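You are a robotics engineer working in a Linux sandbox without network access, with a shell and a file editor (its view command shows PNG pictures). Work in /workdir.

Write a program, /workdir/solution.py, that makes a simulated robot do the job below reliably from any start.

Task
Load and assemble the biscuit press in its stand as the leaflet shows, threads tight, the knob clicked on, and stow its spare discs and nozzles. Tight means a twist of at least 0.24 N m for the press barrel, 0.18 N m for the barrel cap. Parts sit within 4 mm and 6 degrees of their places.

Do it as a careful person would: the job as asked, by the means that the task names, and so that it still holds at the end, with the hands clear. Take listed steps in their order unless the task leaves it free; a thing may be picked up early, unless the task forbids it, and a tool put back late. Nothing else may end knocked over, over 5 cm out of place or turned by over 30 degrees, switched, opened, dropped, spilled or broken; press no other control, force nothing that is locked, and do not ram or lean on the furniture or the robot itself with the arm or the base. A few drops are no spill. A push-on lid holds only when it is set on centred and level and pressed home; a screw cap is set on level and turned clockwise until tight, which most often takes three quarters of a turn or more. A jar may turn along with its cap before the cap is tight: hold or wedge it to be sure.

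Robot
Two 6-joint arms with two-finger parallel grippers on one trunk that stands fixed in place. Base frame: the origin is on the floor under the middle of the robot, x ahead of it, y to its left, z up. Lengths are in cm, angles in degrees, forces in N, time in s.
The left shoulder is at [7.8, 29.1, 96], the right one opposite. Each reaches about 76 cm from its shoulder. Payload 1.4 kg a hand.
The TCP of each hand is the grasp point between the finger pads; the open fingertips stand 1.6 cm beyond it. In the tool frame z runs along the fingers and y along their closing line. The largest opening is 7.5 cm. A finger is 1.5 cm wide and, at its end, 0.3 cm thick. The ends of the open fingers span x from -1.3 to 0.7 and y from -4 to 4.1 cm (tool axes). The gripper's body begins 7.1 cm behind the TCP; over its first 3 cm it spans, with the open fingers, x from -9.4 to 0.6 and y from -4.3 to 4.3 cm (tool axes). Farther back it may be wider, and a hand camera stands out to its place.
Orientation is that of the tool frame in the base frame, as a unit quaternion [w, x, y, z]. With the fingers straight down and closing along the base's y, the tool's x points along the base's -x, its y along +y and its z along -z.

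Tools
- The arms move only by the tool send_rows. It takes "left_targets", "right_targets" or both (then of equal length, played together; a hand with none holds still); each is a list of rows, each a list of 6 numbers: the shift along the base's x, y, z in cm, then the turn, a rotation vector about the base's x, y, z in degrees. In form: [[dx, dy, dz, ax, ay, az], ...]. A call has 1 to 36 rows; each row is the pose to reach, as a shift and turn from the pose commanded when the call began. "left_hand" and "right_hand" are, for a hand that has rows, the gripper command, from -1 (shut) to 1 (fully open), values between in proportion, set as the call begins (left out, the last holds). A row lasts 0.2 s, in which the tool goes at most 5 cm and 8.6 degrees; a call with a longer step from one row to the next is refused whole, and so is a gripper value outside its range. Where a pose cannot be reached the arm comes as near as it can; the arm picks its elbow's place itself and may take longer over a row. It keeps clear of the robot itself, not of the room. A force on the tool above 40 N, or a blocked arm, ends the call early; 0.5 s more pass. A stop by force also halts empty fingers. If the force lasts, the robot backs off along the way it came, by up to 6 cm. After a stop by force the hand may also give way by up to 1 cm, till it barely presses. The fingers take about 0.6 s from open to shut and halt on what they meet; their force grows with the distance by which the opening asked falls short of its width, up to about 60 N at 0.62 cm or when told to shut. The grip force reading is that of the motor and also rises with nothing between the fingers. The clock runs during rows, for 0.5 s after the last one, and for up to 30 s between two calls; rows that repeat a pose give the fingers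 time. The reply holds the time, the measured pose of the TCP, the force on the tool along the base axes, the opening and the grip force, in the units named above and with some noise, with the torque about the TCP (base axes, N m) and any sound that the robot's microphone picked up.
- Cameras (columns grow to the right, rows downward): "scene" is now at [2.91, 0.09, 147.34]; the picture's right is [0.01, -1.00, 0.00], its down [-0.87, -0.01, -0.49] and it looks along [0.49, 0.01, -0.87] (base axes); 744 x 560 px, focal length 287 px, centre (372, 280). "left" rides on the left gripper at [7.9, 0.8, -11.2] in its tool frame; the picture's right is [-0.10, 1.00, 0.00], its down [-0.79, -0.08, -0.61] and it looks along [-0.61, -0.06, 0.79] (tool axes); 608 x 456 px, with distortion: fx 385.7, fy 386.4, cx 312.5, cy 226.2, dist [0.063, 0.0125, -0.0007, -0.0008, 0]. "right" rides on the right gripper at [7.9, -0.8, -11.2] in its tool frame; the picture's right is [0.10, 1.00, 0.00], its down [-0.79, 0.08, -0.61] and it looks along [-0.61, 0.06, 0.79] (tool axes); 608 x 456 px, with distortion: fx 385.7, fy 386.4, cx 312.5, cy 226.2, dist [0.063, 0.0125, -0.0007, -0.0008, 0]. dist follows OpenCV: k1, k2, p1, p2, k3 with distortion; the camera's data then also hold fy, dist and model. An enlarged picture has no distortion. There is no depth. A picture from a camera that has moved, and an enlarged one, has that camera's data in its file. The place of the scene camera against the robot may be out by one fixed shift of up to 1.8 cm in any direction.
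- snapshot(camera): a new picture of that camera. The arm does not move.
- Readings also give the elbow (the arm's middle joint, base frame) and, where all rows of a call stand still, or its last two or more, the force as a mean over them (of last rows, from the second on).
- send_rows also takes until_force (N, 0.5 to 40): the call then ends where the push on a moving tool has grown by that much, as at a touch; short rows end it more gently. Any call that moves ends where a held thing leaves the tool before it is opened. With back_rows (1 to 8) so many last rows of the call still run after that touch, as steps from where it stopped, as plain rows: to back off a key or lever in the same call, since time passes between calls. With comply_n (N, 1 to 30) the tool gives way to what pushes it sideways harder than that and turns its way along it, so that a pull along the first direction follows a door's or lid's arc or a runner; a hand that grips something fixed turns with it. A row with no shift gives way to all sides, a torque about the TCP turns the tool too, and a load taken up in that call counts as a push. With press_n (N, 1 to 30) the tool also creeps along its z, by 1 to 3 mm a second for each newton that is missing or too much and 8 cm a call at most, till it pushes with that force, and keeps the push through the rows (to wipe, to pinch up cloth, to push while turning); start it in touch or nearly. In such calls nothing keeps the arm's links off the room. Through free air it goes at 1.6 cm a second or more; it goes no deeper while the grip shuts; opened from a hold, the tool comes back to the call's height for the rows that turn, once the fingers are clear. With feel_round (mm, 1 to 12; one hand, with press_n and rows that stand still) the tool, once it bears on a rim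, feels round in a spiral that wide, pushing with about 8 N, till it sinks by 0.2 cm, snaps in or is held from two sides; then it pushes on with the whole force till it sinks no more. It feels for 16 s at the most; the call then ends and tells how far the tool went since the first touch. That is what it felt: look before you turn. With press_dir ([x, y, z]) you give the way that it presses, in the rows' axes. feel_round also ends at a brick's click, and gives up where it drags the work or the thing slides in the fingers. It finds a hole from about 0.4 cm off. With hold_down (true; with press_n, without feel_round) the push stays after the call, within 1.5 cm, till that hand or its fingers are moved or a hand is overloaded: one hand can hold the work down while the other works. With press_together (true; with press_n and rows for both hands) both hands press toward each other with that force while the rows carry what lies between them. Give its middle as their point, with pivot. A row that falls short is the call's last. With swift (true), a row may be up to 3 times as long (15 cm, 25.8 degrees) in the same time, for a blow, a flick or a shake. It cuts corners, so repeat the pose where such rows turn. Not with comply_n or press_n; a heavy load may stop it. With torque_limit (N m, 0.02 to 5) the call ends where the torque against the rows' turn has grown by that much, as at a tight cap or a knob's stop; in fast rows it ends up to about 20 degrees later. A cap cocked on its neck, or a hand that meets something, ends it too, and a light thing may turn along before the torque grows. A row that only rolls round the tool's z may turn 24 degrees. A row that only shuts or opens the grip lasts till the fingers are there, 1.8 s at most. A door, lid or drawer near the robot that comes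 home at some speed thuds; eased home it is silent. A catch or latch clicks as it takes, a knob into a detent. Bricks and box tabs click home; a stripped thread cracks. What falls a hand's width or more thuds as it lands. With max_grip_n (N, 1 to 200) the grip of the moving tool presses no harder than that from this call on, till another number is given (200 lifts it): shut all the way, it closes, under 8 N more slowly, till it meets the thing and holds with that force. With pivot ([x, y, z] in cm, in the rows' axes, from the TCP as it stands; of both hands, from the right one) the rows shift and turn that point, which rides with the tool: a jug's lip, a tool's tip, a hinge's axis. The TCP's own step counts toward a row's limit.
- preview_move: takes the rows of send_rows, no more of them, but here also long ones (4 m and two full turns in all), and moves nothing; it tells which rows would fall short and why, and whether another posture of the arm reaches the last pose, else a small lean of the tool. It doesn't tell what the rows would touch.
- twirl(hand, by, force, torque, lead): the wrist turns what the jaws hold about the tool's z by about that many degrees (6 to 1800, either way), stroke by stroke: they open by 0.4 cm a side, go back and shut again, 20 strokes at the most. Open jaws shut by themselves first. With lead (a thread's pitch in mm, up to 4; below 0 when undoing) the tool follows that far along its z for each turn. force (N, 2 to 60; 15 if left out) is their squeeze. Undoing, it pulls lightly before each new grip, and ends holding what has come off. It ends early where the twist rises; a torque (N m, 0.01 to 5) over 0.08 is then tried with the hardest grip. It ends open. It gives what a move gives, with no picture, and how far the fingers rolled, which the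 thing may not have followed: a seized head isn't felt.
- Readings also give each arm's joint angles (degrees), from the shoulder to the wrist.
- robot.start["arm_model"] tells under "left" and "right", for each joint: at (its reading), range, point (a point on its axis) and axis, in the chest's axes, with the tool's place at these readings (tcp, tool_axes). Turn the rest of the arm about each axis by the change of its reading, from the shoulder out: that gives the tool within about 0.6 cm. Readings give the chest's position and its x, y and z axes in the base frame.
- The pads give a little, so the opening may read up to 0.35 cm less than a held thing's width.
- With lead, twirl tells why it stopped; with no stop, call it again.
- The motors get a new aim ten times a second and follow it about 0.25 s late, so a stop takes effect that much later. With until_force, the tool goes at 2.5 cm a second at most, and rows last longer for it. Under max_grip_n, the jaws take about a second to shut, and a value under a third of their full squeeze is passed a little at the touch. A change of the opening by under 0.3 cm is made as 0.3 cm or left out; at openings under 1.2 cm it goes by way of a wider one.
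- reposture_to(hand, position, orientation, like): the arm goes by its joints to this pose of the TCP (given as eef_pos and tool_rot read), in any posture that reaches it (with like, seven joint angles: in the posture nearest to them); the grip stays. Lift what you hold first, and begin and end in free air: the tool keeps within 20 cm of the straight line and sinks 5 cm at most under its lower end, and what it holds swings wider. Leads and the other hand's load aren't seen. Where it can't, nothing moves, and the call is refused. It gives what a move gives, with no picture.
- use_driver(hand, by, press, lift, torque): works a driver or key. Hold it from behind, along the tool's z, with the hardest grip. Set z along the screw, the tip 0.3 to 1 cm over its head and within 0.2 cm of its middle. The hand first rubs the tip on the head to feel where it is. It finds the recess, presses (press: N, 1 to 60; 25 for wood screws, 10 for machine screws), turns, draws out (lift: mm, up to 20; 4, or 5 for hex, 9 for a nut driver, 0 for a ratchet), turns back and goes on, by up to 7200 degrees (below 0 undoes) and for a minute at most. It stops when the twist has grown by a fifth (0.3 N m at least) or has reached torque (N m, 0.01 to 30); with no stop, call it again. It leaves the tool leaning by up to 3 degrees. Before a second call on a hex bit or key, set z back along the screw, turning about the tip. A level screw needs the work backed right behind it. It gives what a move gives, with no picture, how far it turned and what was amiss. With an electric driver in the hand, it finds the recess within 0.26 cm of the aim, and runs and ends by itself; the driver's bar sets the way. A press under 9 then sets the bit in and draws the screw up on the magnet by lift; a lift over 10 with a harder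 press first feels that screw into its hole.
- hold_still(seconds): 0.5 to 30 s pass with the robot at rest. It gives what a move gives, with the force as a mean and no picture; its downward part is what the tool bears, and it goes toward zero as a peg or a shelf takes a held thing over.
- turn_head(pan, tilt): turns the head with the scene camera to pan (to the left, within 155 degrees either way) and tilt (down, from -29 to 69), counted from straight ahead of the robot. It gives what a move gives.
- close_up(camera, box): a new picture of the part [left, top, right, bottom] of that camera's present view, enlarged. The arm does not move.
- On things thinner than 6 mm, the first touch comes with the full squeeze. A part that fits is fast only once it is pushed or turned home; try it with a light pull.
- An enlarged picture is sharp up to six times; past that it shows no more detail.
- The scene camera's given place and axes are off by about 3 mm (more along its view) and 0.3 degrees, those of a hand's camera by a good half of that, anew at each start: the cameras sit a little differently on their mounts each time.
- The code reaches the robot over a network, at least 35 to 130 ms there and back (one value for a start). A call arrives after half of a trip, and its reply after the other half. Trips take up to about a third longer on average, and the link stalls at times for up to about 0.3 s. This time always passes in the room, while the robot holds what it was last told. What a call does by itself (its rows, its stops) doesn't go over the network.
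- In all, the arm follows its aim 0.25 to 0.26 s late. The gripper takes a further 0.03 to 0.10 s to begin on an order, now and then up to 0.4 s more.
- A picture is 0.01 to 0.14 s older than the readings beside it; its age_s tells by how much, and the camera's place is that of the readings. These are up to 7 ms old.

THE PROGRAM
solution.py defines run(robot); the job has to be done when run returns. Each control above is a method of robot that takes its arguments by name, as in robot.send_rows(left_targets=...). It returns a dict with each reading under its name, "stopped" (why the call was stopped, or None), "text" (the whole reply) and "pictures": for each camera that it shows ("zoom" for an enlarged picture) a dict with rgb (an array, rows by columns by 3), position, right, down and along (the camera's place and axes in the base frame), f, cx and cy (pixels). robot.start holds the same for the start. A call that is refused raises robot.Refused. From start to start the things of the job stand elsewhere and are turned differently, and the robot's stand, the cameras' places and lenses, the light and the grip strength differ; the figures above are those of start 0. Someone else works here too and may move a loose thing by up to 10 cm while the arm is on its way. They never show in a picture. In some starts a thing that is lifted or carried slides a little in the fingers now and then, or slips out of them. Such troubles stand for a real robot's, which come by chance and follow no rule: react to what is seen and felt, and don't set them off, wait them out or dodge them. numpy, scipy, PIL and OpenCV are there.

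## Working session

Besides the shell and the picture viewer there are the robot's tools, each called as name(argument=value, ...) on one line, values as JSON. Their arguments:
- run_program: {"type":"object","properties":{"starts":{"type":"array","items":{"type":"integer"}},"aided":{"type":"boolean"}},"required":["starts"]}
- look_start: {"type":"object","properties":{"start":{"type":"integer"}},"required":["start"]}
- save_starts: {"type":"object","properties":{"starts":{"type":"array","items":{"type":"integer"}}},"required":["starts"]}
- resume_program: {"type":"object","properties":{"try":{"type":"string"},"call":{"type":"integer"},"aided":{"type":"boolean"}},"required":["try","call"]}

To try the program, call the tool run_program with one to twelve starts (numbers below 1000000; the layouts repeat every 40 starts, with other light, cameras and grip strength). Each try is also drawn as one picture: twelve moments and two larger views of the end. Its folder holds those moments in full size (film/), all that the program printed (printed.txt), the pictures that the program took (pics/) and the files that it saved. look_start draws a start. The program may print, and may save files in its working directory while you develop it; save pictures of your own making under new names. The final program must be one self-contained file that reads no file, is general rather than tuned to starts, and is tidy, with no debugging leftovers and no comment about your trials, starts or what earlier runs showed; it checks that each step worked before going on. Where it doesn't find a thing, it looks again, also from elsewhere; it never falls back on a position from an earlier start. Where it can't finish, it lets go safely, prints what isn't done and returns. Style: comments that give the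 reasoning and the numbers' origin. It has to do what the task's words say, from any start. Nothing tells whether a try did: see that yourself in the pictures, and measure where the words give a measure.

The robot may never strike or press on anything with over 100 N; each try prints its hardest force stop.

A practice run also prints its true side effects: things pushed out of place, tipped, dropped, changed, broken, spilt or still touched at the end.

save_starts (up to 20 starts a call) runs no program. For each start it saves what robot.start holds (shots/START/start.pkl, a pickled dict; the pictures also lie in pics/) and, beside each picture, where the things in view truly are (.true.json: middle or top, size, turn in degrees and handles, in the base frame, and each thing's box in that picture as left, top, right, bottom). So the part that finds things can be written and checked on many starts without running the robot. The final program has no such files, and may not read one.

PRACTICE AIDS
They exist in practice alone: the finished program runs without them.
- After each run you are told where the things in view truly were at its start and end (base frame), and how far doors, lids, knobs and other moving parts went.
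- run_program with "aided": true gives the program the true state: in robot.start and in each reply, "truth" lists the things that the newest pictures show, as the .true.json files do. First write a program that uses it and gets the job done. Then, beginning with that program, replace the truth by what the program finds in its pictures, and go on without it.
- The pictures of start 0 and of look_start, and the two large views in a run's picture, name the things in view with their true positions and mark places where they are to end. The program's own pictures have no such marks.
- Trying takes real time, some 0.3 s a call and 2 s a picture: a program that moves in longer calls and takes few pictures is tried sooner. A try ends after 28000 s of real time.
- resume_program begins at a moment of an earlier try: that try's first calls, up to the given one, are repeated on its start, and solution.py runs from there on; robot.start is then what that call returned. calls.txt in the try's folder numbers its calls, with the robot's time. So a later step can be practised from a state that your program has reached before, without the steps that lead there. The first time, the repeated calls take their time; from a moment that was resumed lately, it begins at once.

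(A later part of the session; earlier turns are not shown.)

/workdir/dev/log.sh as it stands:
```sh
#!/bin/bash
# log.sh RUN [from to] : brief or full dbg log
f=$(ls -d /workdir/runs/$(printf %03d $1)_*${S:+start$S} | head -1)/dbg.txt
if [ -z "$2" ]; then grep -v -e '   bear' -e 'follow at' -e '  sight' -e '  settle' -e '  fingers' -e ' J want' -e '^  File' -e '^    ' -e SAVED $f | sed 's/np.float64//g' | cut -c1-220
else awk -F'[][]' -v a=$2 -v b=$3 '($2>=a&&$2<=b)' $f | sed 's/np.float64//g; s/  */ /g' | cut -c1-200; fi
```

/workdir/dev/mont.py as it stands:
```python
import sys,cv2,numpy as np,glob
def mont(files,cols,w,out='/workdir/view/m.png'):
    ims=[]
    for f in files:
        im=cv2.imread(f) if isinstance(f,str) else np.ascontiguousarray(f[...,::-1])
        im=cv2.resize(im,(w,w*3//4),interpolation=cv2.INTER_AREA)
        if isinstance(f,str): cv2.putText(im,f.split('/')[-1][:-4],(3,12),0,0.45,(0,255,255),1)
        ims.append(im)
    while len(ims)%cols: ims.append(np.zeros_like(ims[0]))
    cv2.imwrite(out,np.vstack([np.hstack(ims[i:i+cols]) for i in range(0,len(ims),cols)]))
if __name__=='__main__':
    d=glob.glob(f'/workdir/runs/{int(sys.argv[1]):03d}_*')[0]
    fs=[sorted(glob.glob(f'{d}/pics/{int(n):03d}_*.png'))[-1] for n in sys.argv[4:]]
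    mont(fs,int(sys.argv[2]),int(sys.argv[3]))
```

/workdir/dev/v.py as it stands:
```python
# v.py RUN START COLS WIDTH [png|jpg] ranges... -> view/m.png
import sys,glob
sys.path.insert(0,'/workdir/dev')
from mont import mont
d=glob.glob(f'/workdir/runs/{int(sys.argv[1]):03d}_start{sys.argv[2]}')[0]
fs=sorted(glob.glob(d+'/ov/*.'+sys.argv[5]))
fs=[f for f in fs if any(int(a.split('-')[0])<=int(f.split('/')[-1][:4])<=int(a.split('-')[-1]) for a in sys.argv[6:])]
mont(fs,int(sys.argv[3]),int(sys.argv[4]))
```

```bash
cd /workdir; d=$(ls -d runs/079*); S=66 dev/log.sh 79 675 788 | grep -v "sight stand\|fingers 3\|fingers 1.5" | cut -c1-170; python3 dev/v.py 79 66 4 470 jpg 690-703 760-776
```

```text
[675] follow at [51.41 9.83 91.54] miss [ 0.03 -0.01 -0.19 0.04 -0. 0.01] F [-0.3 0.1 -0.3]
[676] follow at [51.45 9.8 91.54] miss [-0.01 0.02 -0.3 0.02 -0.02 0.09] F [ 0.9 -0.5 0. ]
[677] follow at [51.34 9.88 90.7 ] miss [ 0.09 -0.05 0.3 -0.03 -0.12 -0.09] F [-1.1 1.8 -1.5]
[678] follow at [51.38 9.85 90.27] miss [ 0.05 -0.03 0.14 -0.07 -0.15 -0. ] F [-0.7 0.7 0.1]
[678] lower -0.0950634781315074 0.0s
[679] support 0.33 0.0s
[680] fingers 4.4 -> 4.45 0.0
[682] sight knob True sc 0.67 0.67/0.67 col 0.84 seen 13 cam [-0.02 -0.01 0.01 0.01 -0.02 0. ] body [ 0.08 0.06 -0.11 -0.16 0.29 -0. ]
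[682] seated? knob (array([ 0.09, 0.07, -0.11]), (0.3)) 
[687] sight cap True sc 0.65 0.65/0.65 col 0.91 seen 28 cam [ 0.04 -0.07 -0. 0.04 0.09 -0.01] body [-0. 0.02 0.01 -0.06 -0.05 -0. ]
[690] settle 3 calls, miss [0.06 0.01 0.13] [-0.25 0.01 0.01]
[692] sight cap True sc 0.57 0.57/0.57 col 0.88 seen 23 cam [ 0.04 -0.1 -0.02 0.01 0.08 -0.01] body [-0. 0.04 0.01 -0.05 -0.04 -0. ]
[696] settle 4 calls, miss [0.03 0.08 0.14] [-0.17 -0.02 0.2 ]
[698] sight cap True sc 0.49 0.49/0.48 col 0.63 seen 13 cam [ 0. -0.11 0.06 0.12 -0. -0.01] body [-0. 0.04 -0.03 -0.09 -0.04 0. ]
[698] settle 0 calls, miss [ 0.07 0.07 -0.06] [-0.24 -0.09 0.21]
[699] follow at [51.29 9.52 88.31] miss [ 0.02 -0.01 -0.06 -0.11 0.07 0.01] F [-2.9 -0.6 -0.7]
[700] follow at [51.34 9.5 88.37] miss [-0.02 0.04 -0.36 0.87 -0.06 -0.04] F [ 0.4 0.2 -0.1]
[701] follow at [51.32 9.48 88.35] miss [-0. 0.06 -0.58 1.05 -0.23 -0.17] F [0.1 2. 1.9]
[701] lower 0.2549845885212818 0.0s
[702] fingers 0 -> 0.65 52.5
[703] fingers 0 -> 0.0 28.9
[707] settle 2 calls, miss [-0.04 0.03 0.06] [0.45 0.46 0.15]
[708] follow at [51.89 9.4 94.51] miss [ 0.05 -0.02 -0.3 -0.19 0.01 -0.08] F [2.2 1.8 1. ]
[709] follow at [51.85 9.47 93.85] miss [ 0.07 -0.09 0.13 0.01 -0.04 -0.12] F [ 0.1 0. -0.3]
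[710] follow at [51.87 9.45 93.73] miss [ 0.04 -0.07 -0.14 -0.15 -0.16 -0.15] F [-0.6 -0.6 -0.6]
[711] follow at [52.01 9.39 93.74] miss [-0.09 -0.01 -0.29 -0.25 0.04 0. ] F [0.9 0. 0.7]
[712] follow at [52.13 9.54 93.66] miss [-0.16 -0.15 -0.51 -0.74 0.77 0.02] F [ 0. -0.9 0.6]
[713] follow at [52.51 9.79 93.64] miss [-0.49 -0.38 -0.89 -1.33 1.65 0.16] F [0.6 0.2 2.6]
[713] lower 0.3450225079666751 0.0s
[714] pulse 14 tip [52.52 9.81 93.37] dq [ 0. 0.4 -0.3 0.2 0. -0.1] F [0.5 1.1 6.2] give 0.87 False
[715] pulse 17 tip [52.52 9.81 93.3 ] dq [ 0. 0.3 0.1 -0.2 0. -0.1] F [1.3 0.5 6.4] give 0.87 False
[716] pulse 20 tip [52.5 9.95 93.29] dq [ 0.1 0.2 0.5 -0.8 0. -0.1] F [1.3 1. 7.6] give 0.87 False
[717] pulse 23 tip [52.64 9.92 93.37] dq [ 0. 0.4 0. -0.6 0. 0. ] F [-3. -2.4 5.9] give 0.87 False
[718] pulse 26 tip [52.62 10.02 93.33] dq [ 0.1 0.7 -0.5 -0.3 0.1 0.1] F [-2.8 -1.7 7.4] give 0.87 False
[719] TEXT send_rows stopped in row 8 (right hand): the arm was blocked; the commanded pose is now the measured one ["right joints allow a turn about the tool's z of: [40
[726] PRINT At the knob: the right arm was stopped: stopped in row 8 (right hand): the arm was blocked; the commanded pose is now the measured one.
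[736] look_round {'stand': [50, 4, 76], 'drying': [49, -17, 76], 'saucer': [36, 9, 75], 'blue d': [47, -20, 78], 'yellow': [51, -20, 77], 'first ': [34, -9, 76], 'second'
[739] fingers 7.5 -> 7.5 0.0
[740] sight knob True sc 0.45 0.45/0.45 col 0.96 seen 24 cam [ 0.02 -0.02 -0. -0. -0. -0.02] body [-0.13 0.18 0.05 0.1 0.76 0.01]
[740] seated? knob (array([-0.1 , 0.18, 0.05]), (0.8)) 
[742] find_missing [] 0.0s
[746] sight cap True sc 0.64 0.64/0.64 col 0.91 seen 28 cam [ 0.03 -0.1 0.01 0.05 0.06 -0.01] body [-0. 0.03 0. -0.05 -0.03 -0. ]
[752] settle 6 calls, miss [-0.1 0.06 0.03] [0.17 0.38 0.03]
[754] sight cap True sc 0.56 0.56/0.57 col 0.90 seen 23 cam [ 0.04 -0.1 -0.01 0.02 0.07 -0.01] body [-0. 0.05 0.01 -0.05 -0.04 -0. ]
[760] settle 6 calls, miss [0.05 0.04 0.02] [0.16 0.06 0.05]
[762] sight cap True sc 0.50 0.50/0.50 col 0.65 seen 13 cam [-0. -0.12 0.05 0.11 -0.02 -0.02] body [-0. 0.04 -0.02 -0.08 0. 0. ]
[766] settle 4 calls, miss [ 0.02 0.08 -0.12] [0.02 0.94 0.33]
[767] follow at [51.14 9.52 88.33] miss [ 0.19 -0.01 -0.02 -0.03 -0.45 -0.06] F [-3.3 -0.5 0.1]
[768] follow at [51.42 9.54 88.36] miss [-0.08 0.03 -0.35 0.14 -0.18 -0.08] F [-0.3 0. 0.2]
[769] follow at [51.38 9.48 88.34] miss [-0.04 0.08 -0.57 0.65 -0.02 -0.04] F [-1.9 -0.2 1.9]
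[769] lower 0.23641997370644674 0.0s
[770] fingers 0 -> 0.65 52.3
[771] fingers 0 -> 0.0 9.6
[778] settle 5 calls, miss [-0.04 0.02 0.12] [ 0.21 0.03 -0.2 ]
[779] follow at [51.83 9.41 94. ] miss [ 0.08 0.01 0.15 0.15 -0.37 -0.1 ] F [-1.5 -1.8 -0.2]
[780] follow at [51.89 9.45 94.08] miss [ 0. -0.04 -0.32 -0.02 0.33 0.04] F [-1.6 -1.1 -0.7]
[781] follow at [51.93 9.45 93.84] miss [-0.02 -0.03 -0.31 -0.11 0.08 -0.01] F [-1.1 -0.8 0.4]
[782] follow at [52. 9.52 93.88] miss [-0.09 -0.1 -0.35 -0.29 0.25 -0.02] F [-1.3 -1.1 -1.1]
[783] follow at [52.16 9.43 93.56] miss [-0.21 -0.01 -0.31 -0.37 0.53 0.17] F [0.7 1.1 0.5]
[784] follow at [52.16 9.46 93.61] miss [-0.23 -0.05 -0.41 -0.31 0.69 0.22] F [0.1 0.7 2. ]
[785] follow at [52.32 9.63 93.49] miss [-0.33 -0.19 -0.59 -0.74 1.15 0.2 ] F [0.1 0.8 2.5]
[785] lower 0.20466630691061027 0.1s
[786] pulse 14 tip [52.19 9.65 93.35] dq [ 0.1 -0.1 0.4 -0.1 0. -0.1] F [1.4 1.6 6.8] give 0.85 False
[787] pulse 17 tip [52.34 9.76 93.33] dq [ 0.1 0.2 0.1 -0.4 0.1 -0.1] F [0.1 0.5 6.5] give 0.85 False
[788] TEXT send_rows None ["right joints allow a turn about the tool's z of: [40.0, -10.0]", 'heard: snap', 'stops so far: 1']
[788] pulse 20 tip [52.38 9.8 93.3 ] dq [ 0.1 0.4 -0.2 -0.3 0.1 0. ] F [-2.3 -2.2 5.6] give 0.85 True
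```

View /workdir/view/m.png

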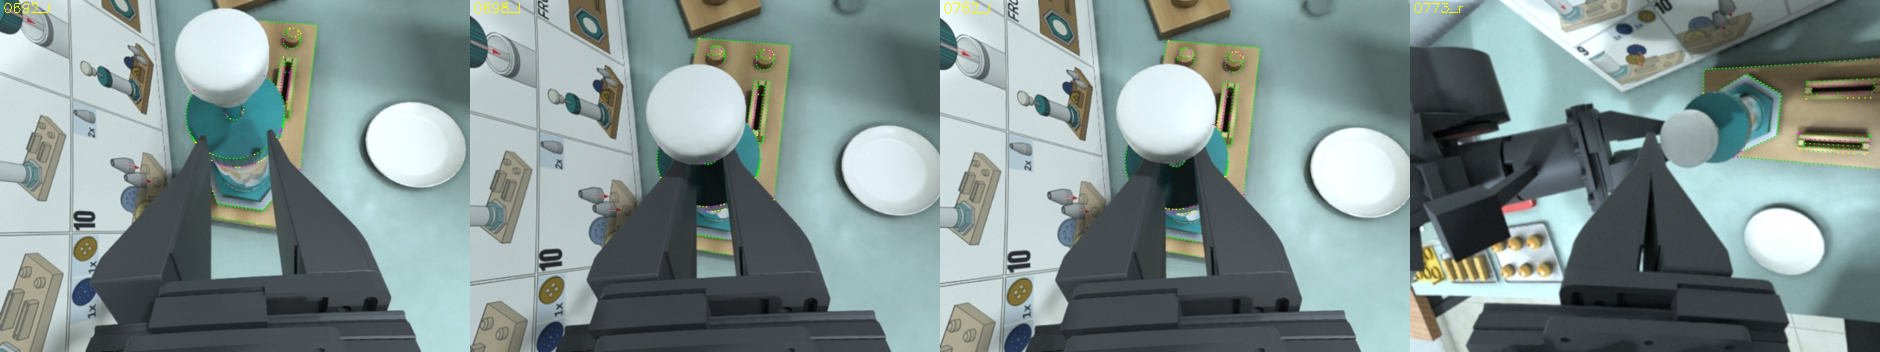

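```bash
cd /workdir; for d in runs/0[5-7]*; do [ -f $d/dbg.txt ] && grep -B1 -E '   bear 8.0 ' $d/dbg.txt | grep lower | awk -v d=$d '{printf "%.2f ", $3}'; done; echo; S=63 dev/log.sh 73 | grep -B6 -A3 "missed the rod" | cut -c1-160; S=65 dev/log.sh 73 | grep -B3 -A8 "did not close" | cut -c1-200
```

```text
0.18 0.10 -0.02 0.04 0.19 0.04 -0.00 0.05 0.07 0.10 0.06 0.15 0.03 0.16 0.14 0.14 0.10 0.30 0.28 0.33 0.27 0.30 0.32 
[527] lower 0.5164706735655784 0.1s
[528] support 4.27 0.0s
[537] lower -0.10228934522197619 0.0s
[538] support -0.2 0.0s
[542] seated? knob (array([ 0.09, -0.1 , -0.24]), (1.3)) 
[563] lower 0.867181391470055 0.0s
[567] PRINT At the knob: the fingers missed the rod.
[577] look_round {'stand': [49, 1, 75], 'drying': [40, -22, 75], 'saucer': [34, 3, 74], 'blue d': [38, -26, 77], 'yellow': [43, -26, 77], 'first ': [50, -15, 75
[581] seated? knob (array([-0.02,  0.1 , -0.06]), (0.2)) 
[583] find_missing [] 0.0s
[73] DONE red disc t=147 n disc[40.2, -1.5, 75.8]y-53t0 n disc[35.8, -34.1, 76.4]y-107t93 n disc[31.6, -32.9, 76.4]y-107t93
[75] find_missing [] 0.0s
[100] lower 0.21464030602238893 0.0s
[116] PRINT At the barrel: the fingers did not close on the barrel.
[126]   fallen barrel 8s [((0.23), (0.3), [53.4, -8.6, 78.5], 139), ((0.15), (0.18), [35.8, -37.9, 78.5], 142), ((0.12), (0.14), [35.3, -36.4, 79.1], 27)]
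[126]   fallen barrel 7s [((0.24), (0.27), [37.4, 14.8, 79.5], 155), ((0.12), (0.17), [37.3, 14.7, 78.6], 161), ((0.11), (0.2), [37.8, 13.8, 79.0], 21)]
[126]   fallen barrel 9s [((0.19), (0.19), [54.9, -9.1, 78.8], 171), ((0.11), (0.18), [52.5, -10.0, 78.8], 37), ((0.09), (0.15), [55.5, -10.6, 79.6], 143)]
[126]   fallen barrel 6s [((0.62), (0.64), [36.4, 14.1, 76.0], 89), ((0.61), (0.63), [36.4, 14.0, 76.1], 89), ((0.61), (0.62), [36.4, 14.0, 76.2], 89)]
[126] look_round {'stand': [42, -6, 75], 'drying': [35, -29, 75], 'saucer': [28, -1, 74], 'cap': [45, 15, 74], 'barrel': [36, 14, 76], 'dough': [28, -1, 76], 'plunge': [37, 32, 78], 'knob': [35, 21, 7
[131]   fallen barrel 10s [((0.16), (0.17), [30.9, 5.4, 80.2], 24), ((0.14), (0.15), [30.3, 4.2, 80.3], 40), ((0.12), (0.14), [31.2, 5.8, 79.7], 15)]
[133]   fallen barrel 13s [((0.24), (0.24), [38.8, 15.1, 76.7], 49), ((0.24), (0.28), [38.5, 13.9, 76.5], 38), ((0.19), (0.21), [44.4, 3.0, 78.6], 43)]
[135]   fallen barrel 11s [((0.55), (0.55), [36.0, 14.2, 75.9], 87), ((0.55), (0.55), [35.9, 14.2, 76.0], 87), ((0.54), (0.54), [35.9, 14.2, 76.0], 87)]
```

```bash
cd /workdir; wc -l src/*; cat dev/resume.txt; cat src/j_job.py
```

```text
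   102 src/a_geometry.py
   111 src/b_shapes.py
   336 src/c_vision.py
   155 src/d_parts.py
   259 src/e_arm.py
   181 src/f_plan.py
   131 src/g_survey.py
   346 src/h_world.py
   285 src/i_handle.py
   441 src/j_job.py
  2347 total
073_start66/state_619.pkl

# ---------------------------------------------------------------------------
# The job.
# ---------------------------------------------------------------------------

PUSH = 12.0     # N. The loose stand turns along at 0.2 N m; pushed down like this it holds 0.7 N m.
STRIDE = 10.0   # degrees between two looks at the twist, which grows by 0.04 N m a degree once a thread is home


class Step:
    """One picture of the leaflet. seat: the part's place in the stand's frame; short: how far above that the
    hand ends its way down; entry: how much higher again the part is clear of what it goes into;
    twist: what a thread is tightened to, in N m."""

    def __init__(self, name, seat, short, entry, receiver=None, twist=0.0, click=False, rim=None, slack=0.4):
        self.name, self.seat, self.short, self.entry = name, seat, short, entry
        self.receiver, self.twist, self.click, self.rim, self.slack = receiver, twist, click, rim or entry, slack
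        self.set_on = lifted(seat, short) if twist or click else seat       # where it rests before it is made fast


STEPS = [
    Step("ring", pose((*SOCKET, BOARD)), 0, 0.6, slack=0.3),
    Step("red disc", pose((*SOCKET, 2.6)), 1.4, 0, "ring"),
    Step("barrel", pose((*SOCKET, 3.0)), 0.6, 0.2, "ring", twist=0.48),
    Step("dough", pose((*SOCKET, 3.0)), 8.0, 2.0, "barrel", slack=0.8),
    Step("plunger", pose((*SOCKET, 8.0)), 0, 5.0, "barrel", slack=2),
    Step("cap", pose((*SOCKET, 12.05)), 0.6, 4.55, "plunger", twist=0.36, rim=3.4, slack=0.8),
    Step("knob", pose((*SOCKET, 16.05)), 0.3, 0.85, "plunger", click=True, slack=0.45),
    Step("blue disc", on_edge(*SLOTS[0], BOARD), 0.7, 0.9, slack=0.5),
    Step("yellow disc", on_edge(*SLOTS[1], BOARD), 0.7, 0.9, slack=0.5),
    Step("first nozzle", pose((*PEGS[0], BOARD)), 0, 1.2),
    Step("second nozzle", pose((*PEGS[1], BOARD)), 0, 1.2)]


def clockwise(T, degrees):
    return T @ upright((0, 0, 0), -np.asarray(degrees, float))


class Job(Handler):
    def turning_range(self, part, at):
        """The arm, the grip at the start of a stroke and the stroke's length with which a part is best turned."""
        grips, costs, _ = rim_grips(part, 30)
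        costs = costs + (angle_from_down(grips[:, :3, 2]) / 31) ** 2       # a tilted hand has to swing round as it turns
        turns, options = np.arange(0, 360, STRIDE), []
        for arm in self.arms:
            each = self.grip_costs(arm, clockwise(at, turns), grips, part.width + 1.2, HOVER, self.room.bodies(part))
            for count in range(3, 19):
                total = costs + np.mean([np.roll(each, -k, 0) for k in range(count + 1)], axis=0) + 30 / count
                first, grip = np.unravel_index(total.argmin(), total.shape)
                options.append((total.min(), arm, clockwise(pose(), turns[first]) @ grips[grip], count * STRIDE))
        cost, *choice = min(options, key=lambda option: option[0])
        if not np.isfinite(cost):
            raise Failure(f"no hand has room to turn the {part.name}")
        return choice

    def stroke(self, arm, at, grip, length, twist, idle, felt):
        """Turns what the hand grips by up to length degrees, pushing down: in one go while the thread runs free,
        then bit by bit. idle collects what the twist reads on a free thread. Returns the angle and the twist at the end.
        A stop takes effect 0.3 s late, so the rows are 3 degrees short: the twist then overshoots by under 0.2 N m."""
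        turned, stopped = 0.0, False
        while turned < length and felt < twist:
            further = min(turned + (STRIDE / 4 if stopped or felt > 0.12 else STRIDE if felt > 0.06 else length), length)
            path = arm.solve(clockwise(at, np.linspace(turned, further, max(int((further - turned) / 3), 3) + 1)) @ grip)
            try:
                arm.bear_down(path, PUSH, **{"torque_limit": 0.3} if further - turned > STRIDE else {})
            except Stopped:
                if further - turned <= STRIDE:
                    raise
                turned, stopped = max(-wrap(heading((inv(at) @ arm.tool() @ inv(grip))[:3, 0]) + 90) + 90, 0), True
                continue
            turned, stopped, reading = further, False, arm.read("moment")[2]
            felt = reading - np.median(idle)
            if felt < 0.12:
                idle.append(reading)
        return turned, felt

    def screw(self, step, part):
        """Turns a part that sits on its thread until it is tight, taking a new grip for each stroke."""
        def place():
            return self.stand.pose @ lifted(step.seat, step.short / 2)
        part.seat = lifted(step.seat, step.short / 2)
        arm, grip, length = self.turning_range(part, place())
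        arm.set_fingers(part.width + 1.2)
        self.bring(arm, lifted(place() @ grip, HOVER))
        self.sight_work(arm, part)
        arm.settle(lifted(place() @ grip, 2), tolerance=(0.15, 0.4))
        arm.line(place() @ grip, 0.6)
        total, idle, felt = 0.0, [0.07], 0.0
        while felt < step.twist:
            if total > 1800:
                raise Failure(f"the {part.name} does not take its thread")
            if total:
                arm.follow(arm.solve(clockwise(place(), np.linspace(length, 0, int(length / 7) + 2)[1:]) @ grip))
            self.sight_work(arm, part)
            arm.settle(place() @ grip, tolerance=(0.1, 0.2))
            arm.set_fingers(0, 45)
            turned, felt = self.stroke(arm, place(), grip, length, step.twist, idle, felt)
            total += turned
            arm.play([arm.rest(arm.joints)] * 2)
            arm.set_fingers(part.width + 1.2, 45)
        arm.rise(HOVER)
        self.sight_turned_stand(arm, step.seat)
        self.check(arm, part, step.seat)

    def sight_turned_stand(self, arm, seat):
        """Finds out how far the stand has turned along with the last twist of a thread."""
        self.bring(arm, self.look_out(arm, arm.tool(), seat))
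        picture = self.picture(arm.name)
        picture.pose, covariance, _ = arm.camera()
        others = neighbours(picture, self.stand, self.in_view(arm))
        fits = [Fit(picture, Body(self.stand.solids, T), lying(0.15, 1.5, 0.01), others, covariance).refine()
                for T in clockwise(self.stand.pose @ seat, np.arange(0, 22, 3)) @ inv(seat)]
        best = max(fits, key=lambda fit: fit.score)
        if best.score > max(1.15 * fits[0].score, FOUND):
            self.stand.pose = best.pose

    def side_grips(self, back=0.0, up=0.0):
        """Tool poses all round the rod, in the 2.5 cm between cap and knob, with the fingers' slanted edges
        flat on the cap and their upper corners 0.65 cm past the rod's axis; or so far back and up from there."""
        cap, R = self.parts["cap"], about(2, np.arange(0, 360, 5)) @ about(1, 54) @ DOWN
        return pose(cap.pose[:3, 3] + Z * (cap.height + up) - R @ TIP_CORNERS[0] - (0.15 + back) * unit(R[:, :, 2] * (1, 1, 0)), R)

    def pushes(self, up):
        """Tool poses, leaning by up to 45 degrees, with the lowest corner of the shut fingertips so far above the knob."""
        knob = self.parts["knob"]
        leans = [(a, b, 0) for a in range(-45, 46, 15) for b in range(-45, 46, 15) if np.hypot(a, b) <= 45]
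        R = (about(2, np.arange(0, 360, 15))[:, None] @ rot(leans) @ DOWN).reshape(-1, 3, 3)
        corners = np.array([R @ corner for corner in TIP_CORNERS])
        return pose(apply(knob.pose, Z * knob.height) + up * Z - corners[corners[..., 2].argmin(0), np.arange(len(R))], R)

    def share_out(self):
        """Which arm holds the rod with which side grip, and which pushes the knob with which push."""
        room, options = self.room, []
        others = room.bodies(*(self.parts[name] for name in ("cap", "plunger", "knob")))
        for holder, pusher in (self.arms, self.arms[::-1]):
            holds = sum(room.cost(holder, T, hand_balls(3), others, 2) for T in (self.side_grips(), self.side_grips(4, 1.5)))
            for grip in np.flatnonzero(np.isfinite(holds))[::2]:
                room.busy = {holder: arm_balls(holder, holder.solve(self.side_grips()[grip, None]), hand_balls(0.7))}
                costs = sum(room.cost(pusher, self.pushes(up), hand_balls(0), room.bodies(self.parts["knob"]), 4) for up in (0, 3))
                fine = np.isfinite(costs)
                costs[fine] += [holds[grip] + (angle_from_down(T[:3, 2]) / 25) ** 2 + (pusher.give(pusher.solve(T)) / 0.55) ** 4
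                                for T in self.pushes(0)[fine]]
                options.append((costs.min(), holder, grip, pusher, costs.argmin()))
        room.busy = {}
        cost, *choice = min(options, key=lambda option: option[0], default=[np.inf])
        if not np.isfinite(cost):
            raise Failure("the hands cannot both get at the knob")
        return choice

    def clamp_rod(self, arm, grip):
        """Pinches the rod with the fingers resting on the cap. A push on the knob then goes into the cap, not the dough."""
        arm.set_fingers(3)
        self.bring(arm, self.side_grips(4, 1.5)[grip])
        for opening, back, up in ((3, 2.5, 0.5), (3, 0, 0.4), (1.5, 0, 0.3)):
            arm.set_fingers(opening)
            picture = self.picture(arm.name)
            self.sight_stand(arm, picture)
            self.sight(arm, picture, self.parts["cap"], spread(0.05, 0.3), 0.4)
            arm.settle(self.side_grips(back, up)[grip], tolerance=(0.1, 0.2))
        self.lower(arm, self.side_grips(0, -0.15)[grip])
        arm.set_fingers(0)
        if arm.opening < 0.3:
            raise Failure("the fingers missed the rod")

    def push_knob(self, arm, push):
        """Pushes on the knob with the shut fingertips, harder and harder. Tells whether it was heard to snap on."""
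        arm.set_fingers(0, 20)
        self.bring(arm, self.pushes(3)[push])
        self.sight_work(arm, self.parts["knob"])
        arm.settle(self.pushes(1)[push], tolerance=(0.15, 0.3))
        self.lower(arm, self.pushes(-0.3)[push])
        q = arm.joints
        snapped = any("snap" in arm.pulse(q, force)["text"] for force in range(14, 33, 3))      # it takes about 19 N
        arm.play([arm.rest(q)] * 2)
        return snapped

    def click_on(self):
        holder, grip, pusher, push = self.share_out()
        try:
            self.clamp_rod(holder, grip)
            self.keep_still(holder)
            snapped = self.push_knob(pusher, push)
        finally:
            self.back_off(pusher)
            self.park(pusher)
            self.room.busy = {}
            if norm(step_between(holder.tool(), self.side_grips()[grip])[:3]) < 4:      # it has to come out sideways
                holder.set_fingers(3)
                holder.line(lifted(holder.tool(), 0.4))
                holder.line(self.side_grips(4, 1.5)[grip], 0.8)
        if not snapped:
            raise Failure("the knob did not snap on")

    def take(self, step, part):
        """Picks a part up in a grip that suits its place, if need be after moving it to a better spot."""
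        for _ in range(5):
            target = self.stand.pose @ lifted(step.seat, step.short + 0.4 * (step.entry == 0))
            for choice in self.grip_choices(part, part.pose, target):
                grasp = self.plan(part, part.pose, [target], step.entry + HOVER, choice)
                if grasp:
                    self.pick(part, grasp)
                    return grasp, inv(target) @ grasp.target
            self.stage(part, target, step.entry + HOVER)
        raise Failure(f"no hand can take the {part.name} to its place")

    def insert(self, arm, step, goal):
        """Lowers the load into its place; where it sticks, it is lifted out and aimed anew, a little to one side."""
        for count in range(5):
            goal = self.aim(arm, goal, step.entry + 0.8, self.parts.get(step.receiver))
            left = self.lower(arm, pose(spiral(count, 0.05)) @ self.stand.pose @ goal @ inv(arm.hold), step.rim, 0.08 + 0.015 * count)
            if step.entry <= 2:     # over so short a way a part may just have slid or tipped between the pads
                if not self.gauge(arm)[1] and step.name == "dough":
                    raise Failure("the dough has tipped in the fingers")
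                left = (arm.load.pose - self.stand.pose @ goal)[2, 3]
            if left < step.slack:
                return goal
            arm.line(lifted(arm.tool(), step.entry + 1.5 - left), 0.5)
        raise Failure(f"the {step.name} does not go in")

    def set_on_thread(self, arm, goal):
        """Lowers the barrel until its thread catches. That happens a mere 0.2 cm below the ring's rim, too little
        to go by. A light pull tells for sure, for the ring then comes along."""
        ring = self.parts["ring"]

        def ring_height():
            picture, _ = self.gauge(arm)
            return track(picture, ring, spread((0.07, 0.07, 0.4), 0.3), neighbours(picture, ring, self.in_view(arm)), 0.4).pose[2, 3]
        goal = self.aim(arm, goal, 1.3, ring)
        at_rest = ring_height()
        for hop in range(20):       # the foot has to come down within 0.1 cm, which it does every other time
            target = pose(spiral(hop, 0.04)) @ self.stand.pose @ goal
            arm.settle(lifted(target, 0.7 if hop else 1.3) @ inv(arm.hold), arm.hold[:3, 3], (0.08, 0.3))
            self.lower(arm, lifted(target, -1) @ inv(arm.hold))
            touching = arm.joints
            arm.settle(lifted(arm.tool(), 0.5), arm.hold[:3, 3], (0.3, 0.1))        # the socket is 0.6 cm deep
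            if ring_height() > at_rest + 0.2:
                self.lower(arm, lifted(arm.tool(touching), -0.2))
                return
            # The camera tells best in which direction the barrel's foot lies; the touch tells how far off.
            sight, tool = arm.hold[:3, 3] - arm.mount[:3, 3], arm.tool(touching)
            arm.hold = pose(sight * (target[2, 3] + 0.2 - (tool @ arm.hold)[2, 3]) / (tool[2, :3] @ sight)) @ arm.hold
        raise Failure("the barrel does not find its thread")

    def set_on_rod(self, arm, goal):
        """Lowers the knob over the rod's end. The dough gives way under the plunger, so the hand gets down whether
        it has hit the hole or not; but a miss pushes back with 3 to 5 N at the full depth, a hit with 1 N at most."""
        for hop in range(12):
            if hop % 4 == 0:
                goal = self.aim(arm, goal, 1.65, self.parts["plunger"])
            target = pose(spiral(hop, 0.08)) @ self.stand.pose @ goal
            arm.settle(lifted(target, 1.25) @ inv(arm.hold), arm.hold[:3, 3], (0.06, 0.2))
            left = self.lower(arm, lifted(target, -0.15) @ inv(arm.hold))
            if arm.support() + 4 * max(left, 0) < 2.1 + 0.07 * hop:       # a hand that stops higher feels less
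                return
            arm.line(lifted(arm.tool(), 1.6 - left), 0.5)
        raise Failure("the knob does not find the rod")

    def put(self, step):
        part = self.parts[step.name]
        if part.name == "red disc" and norm(part.middle - self.parts["ring"].middle) < 1.5:
            return self.check(self.nudge(part), part, step.seat)
        grasp, turn = self.take(step, part)
        arm, goal = grasp.arm, lifted(step.seat, step.short) @ turn
        if part.name == "barrel":
            self.set_on_thread(arm, goal)
        elif part.name == "knob":
            self.set_on_rod(arm, goal)
        elif part.name == "red disc":       # it is dropped in, with the lower corners of the fingertips just above the rim
            corner = apply(goal @ grasp.grip, TIP_CORNERS)[:, 2].min()
            goal = self.insert(arm, step, lifted(goal, max(step.seat[2, 3] + step.short + 0.05 - corner, 0)))
            arm.settle(self.stand.pose @ goal @ inv(arm.hold), arm.hold[:3, 3], (0.05, 0.3))
        else:
            self.insert(arm, step, goal)
        self.release(arm, grasp.width + 0.8, HOVER)
        self.check(arm, part, step.set_on @ turn)

    def sight_dropped(self, arm, picture, disc):
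        """The pose of a disc dropped into the ring: flat, or hanging with one edge on the rim and the other in the hole.
        Deep shade blurs its edges there, so it is the red area that decides."""
        ring, view = self.parts["ring"], inv(picture.pose)
        others = [body for body in neighbours(picture, ring, self.in_view(arm)) if body is not disc]
        at = Fit(picture, ring, spread(0.1, 0.3), others).slide(0.4).refine().pose
        outline = picture.pixel(apply(at, ring.corners))
        grid = np.stack(np.meshgrid(*np.linspace(outline.min(0), outline.max(0), 60).T), -1)
        red = cv2.morphologyEx((sample(picture.likeness("red"), grid) > 0.6).astype(np.uint8), cv2.MORPH_OPEN, np.ones((3, 3), np.uint8))
        if not red.any():
            return None
        red, rays = cv2.fillConvexPoly(red, cv2.convexHull(cv2.findNonZero(red)), 1).ravel() > 0, picture.rays(grid)
        behind = cast([(ring.solids, view @ at)] + [(body.solids, view @ body.pose) for body in others], rays)[0]

        def overlap(T):
            shown = cast([(disc.solids, view @ T)], rays)[0] < behind
            return (shown & red).sum() / (shown | red).sum()
        flat = [pose((shift, 0, 0.4)) for shift in (0, 0.08)]
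        hanging = [pose((shift, 0, 1.1), about(1, -21)) @ pose(-0.2 * Z) for shift in (0.15, 0.35)]
        best = max((at @ upright((0, 0, 0), a) @ T for a in range(0, 360, 30) for T in flat + hanging), key=overlap)
        return best if overlap(best) > 0.75 else None

    def sight_seated(self, arm, picture, part):
        """Fits a part in its seat and returns its pose, or None if it is not seen there."""
        if part.name == "red disc":
            return self.sight_dropped(arm, picture, part)
        if part.name == "dough":        # the barrel's wall blurs its edges; its colour shows through the barrel's mouth
            return part.pose if Fit(picture, part, EXACT, neighbours(picture, part, self.in_view(arm))).colour_share(0) > 0.72 else None
        lean = 1.5 if part.name in ("plunger", "knob") else 3       # the barrel and the rod leave these little play
        return part.pose if self.sight(arm, picture, part, spread(0.25, lean), 0.6) else None

    def check(self, arm, part, seat):
        """Makes sure that a part sits in a seat; what one look doubts, two more decide. No seat lets a part lean
        by over 5 degrees, and a look may add 3 to that."""
        part.seat, seen = seat, None
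        self.move_with_stand()
        self.bring(arm, self.look_out(arm, arm.tool(), seat, part))
        near = self.nearer(part.middle)
        further = self.views(near, part.middle, 28, 2, slant=0) if part.name == "dough" else self.views(near, part.middle, 24, 2)
        for arm, picture in zip((arm, near, near), chain([self.picture(arm.name)], further)):
            if not self.sight_stand(arm, picture):
                continue
            expected, found = part.pose, self.sight_seated(arm, picture, part)
            self.move_with_stand()
            if found is not None:
                seen, off = found, inv(expected) @ found
                lean = abs(wrap(angle(off[:3, 2], Z), 180 if part.two_sided else 360))
                shift = apply(off, Z * part.height / 2) - Z * part.height / 2
                if norm(shift * (1, 1, 0.5 if part.name == "barrel" else 1)) < 0.4 and lean < 8:      # clear walls show their height poorly
                    part.leads, part.ghost = [], None
                    return
        if part.name == "red disc" and seen is not None:
            part.pose, part.leads, part.ghost = seen, [], None
        else:
            part.leads, part.ghost = part.leads + [part.middle], Body(part.solids, part.pose)
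        part.seat, part.done = None, False
        raise Failure(f"the {part.name} is not seen in its place")

    def nudge(self, disc):
        """Pushes a disc that hangs on the ring's rim into the ring, by closing the fingers just above that rim."""
        ring = self.parts["ring"]
        R = about(2, heading(disc.pose[:3, 2]) + np.array([[90], [-90]])) @ about(1, np.arange(-30, 31, 10)) @ DOWN

        def tools(up):
            return pose(apply(ring.pose, Z * ring.height) + (up + 0.69 * np.abs(R[..., 2, :1])) * Z - R @ TIP, R).reshape(-1, 4, 4)
        costs = np.array([self.room.cost(arm, tools(0.1), hand_balls(6.4), self.room.bodies(disc, ring)) for arm in self.arms])
        side, k = np.unravel_index((costs + (angle_from_down(tools(0)[:, :3, 2]) / 22) ** 2).argmin(), costs.shape)
        arm = self.arms[side]
        arm.set_fingers(6.4)
        self.bring(arm, tools(HOVER)[k])
        for up in (1.5, 0.1):
            self.sight_work(arm, ring)
            arm.settle(tools(up)[k], tolerance=(0.1, 0.1))
        arm.set_fingers(3.4, 10)
        arm.set_fingers(6.4, 10)
        arm.line(tools(HOVER)[k], 0.8)
        return arm

    def back_off(self, arm):
        """Lifts a hand until it is clear of all things."""
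        for _ in range(4):
            if self.room.clearance(arm, arm.joints[None], self.balls(arm), self.room.bodies())[0] < 2:
                arm.rise(2)

    def free_hands(self):
        """Puts back what a hand still holds, lets go of all else, and lifts the hands clear."""
        self.room.busy = {}
        for arm in self.arms:
            arm.play([arm.rest(arm.joints)] * 4)
            part = arm.load
            if arm.has_lost_load:
                part.leads.append(np.r_[(arm.tool() @ arm.hold)[:2, 3], self.room.table + 2])
                arm.load, part.held, part.pose = None, False, None
                arm.rise(5)       # it may have landed on end right between the fingers
            elif part:
                self.back_off(arm)
                self.set_down(arm, arm.taken_from)
            elif arm.read("finger_force") > 2:
                arm.set_fingers(min(arm.opening + 1.5, FULL_OPENING))
            self.back_off(arm)

    def recover(self, step):
        """After a mishap: frees the hands, and finds out anew where the parts of this step are."""
        part, holder = self.parts[step.name], max(self.arms, key=lambda arm: norm(arm.joints - PARKED))
        self.free_hands()
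        self.look_round()
        if part.seat is not None or any(norm((place - (self.stand.pose @ step.seat)[:3, 3])[:2]) < 4 for place in part.leads):
            with suppress(Failure):
                self.check(holder, part, step.set_on if part.seat is None else part.seat)
        before = STEPS[STEPS.index(step) - 1]       # the one part that no later one hides or locks in
        receiver = self.parts[before.name]
        if part.seat is None and before.name == step.receiver and not before.twist and receiver.seat is not None:
            with suppress(Failure):
                self.check(holder, receiver, receiver.seat)

    def carry_out(self, step):
        part = self.parts[step.name]
        for arm in self.arms:
            arm.reset_aim()
        self.find_missing()     # all of them, for the arms can keep clear only of what is known
        if part.pose is None:
            raise Failure(f"the {part.name} is nowhere to be seen")
        if part.seat is None:
            self.put(step)
        if step.twist:
            self.screw(step, part)
        if step.click:
            self.click_on()
        part.done = True

    def to_do(self):
        return [step for step in STEPS if not self.parts[step.name].done]

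    def work(self):
        """Does the leaflet's first open step, again and again, until none is left or one keeps going wrong."""
        mishaps, failed = Counter(), None
        while self.to_do():
            try:
                if failed:
                    self.recover(failed)
                failed = None
                self.carry_out(self.to_do()[0])
            except Failure as failure:
                failed = failed or self.to_do()[0]
                mishaps[failed] += 1
                print(f"At the {failed.name}: {failure}.")
                if mishaps[failed] == 6:
                    return


def run(robot):
    job = Job(robot)
    for task in (job.survey, job.work):
        try:
            task()
        except Failure as failure:
            print(f"Stopped because {failure}.")
            break
    try:
        job.free_hands()
        for arm in job.arms:
            job.park(arm)
    except Failure as failure:
        print(f"The hands are not clear: {failure}.")
    print(f"Not done: {', '.join(step.name for step in job.to_do())}." if job.to_do() else "The press is assembled.")
```

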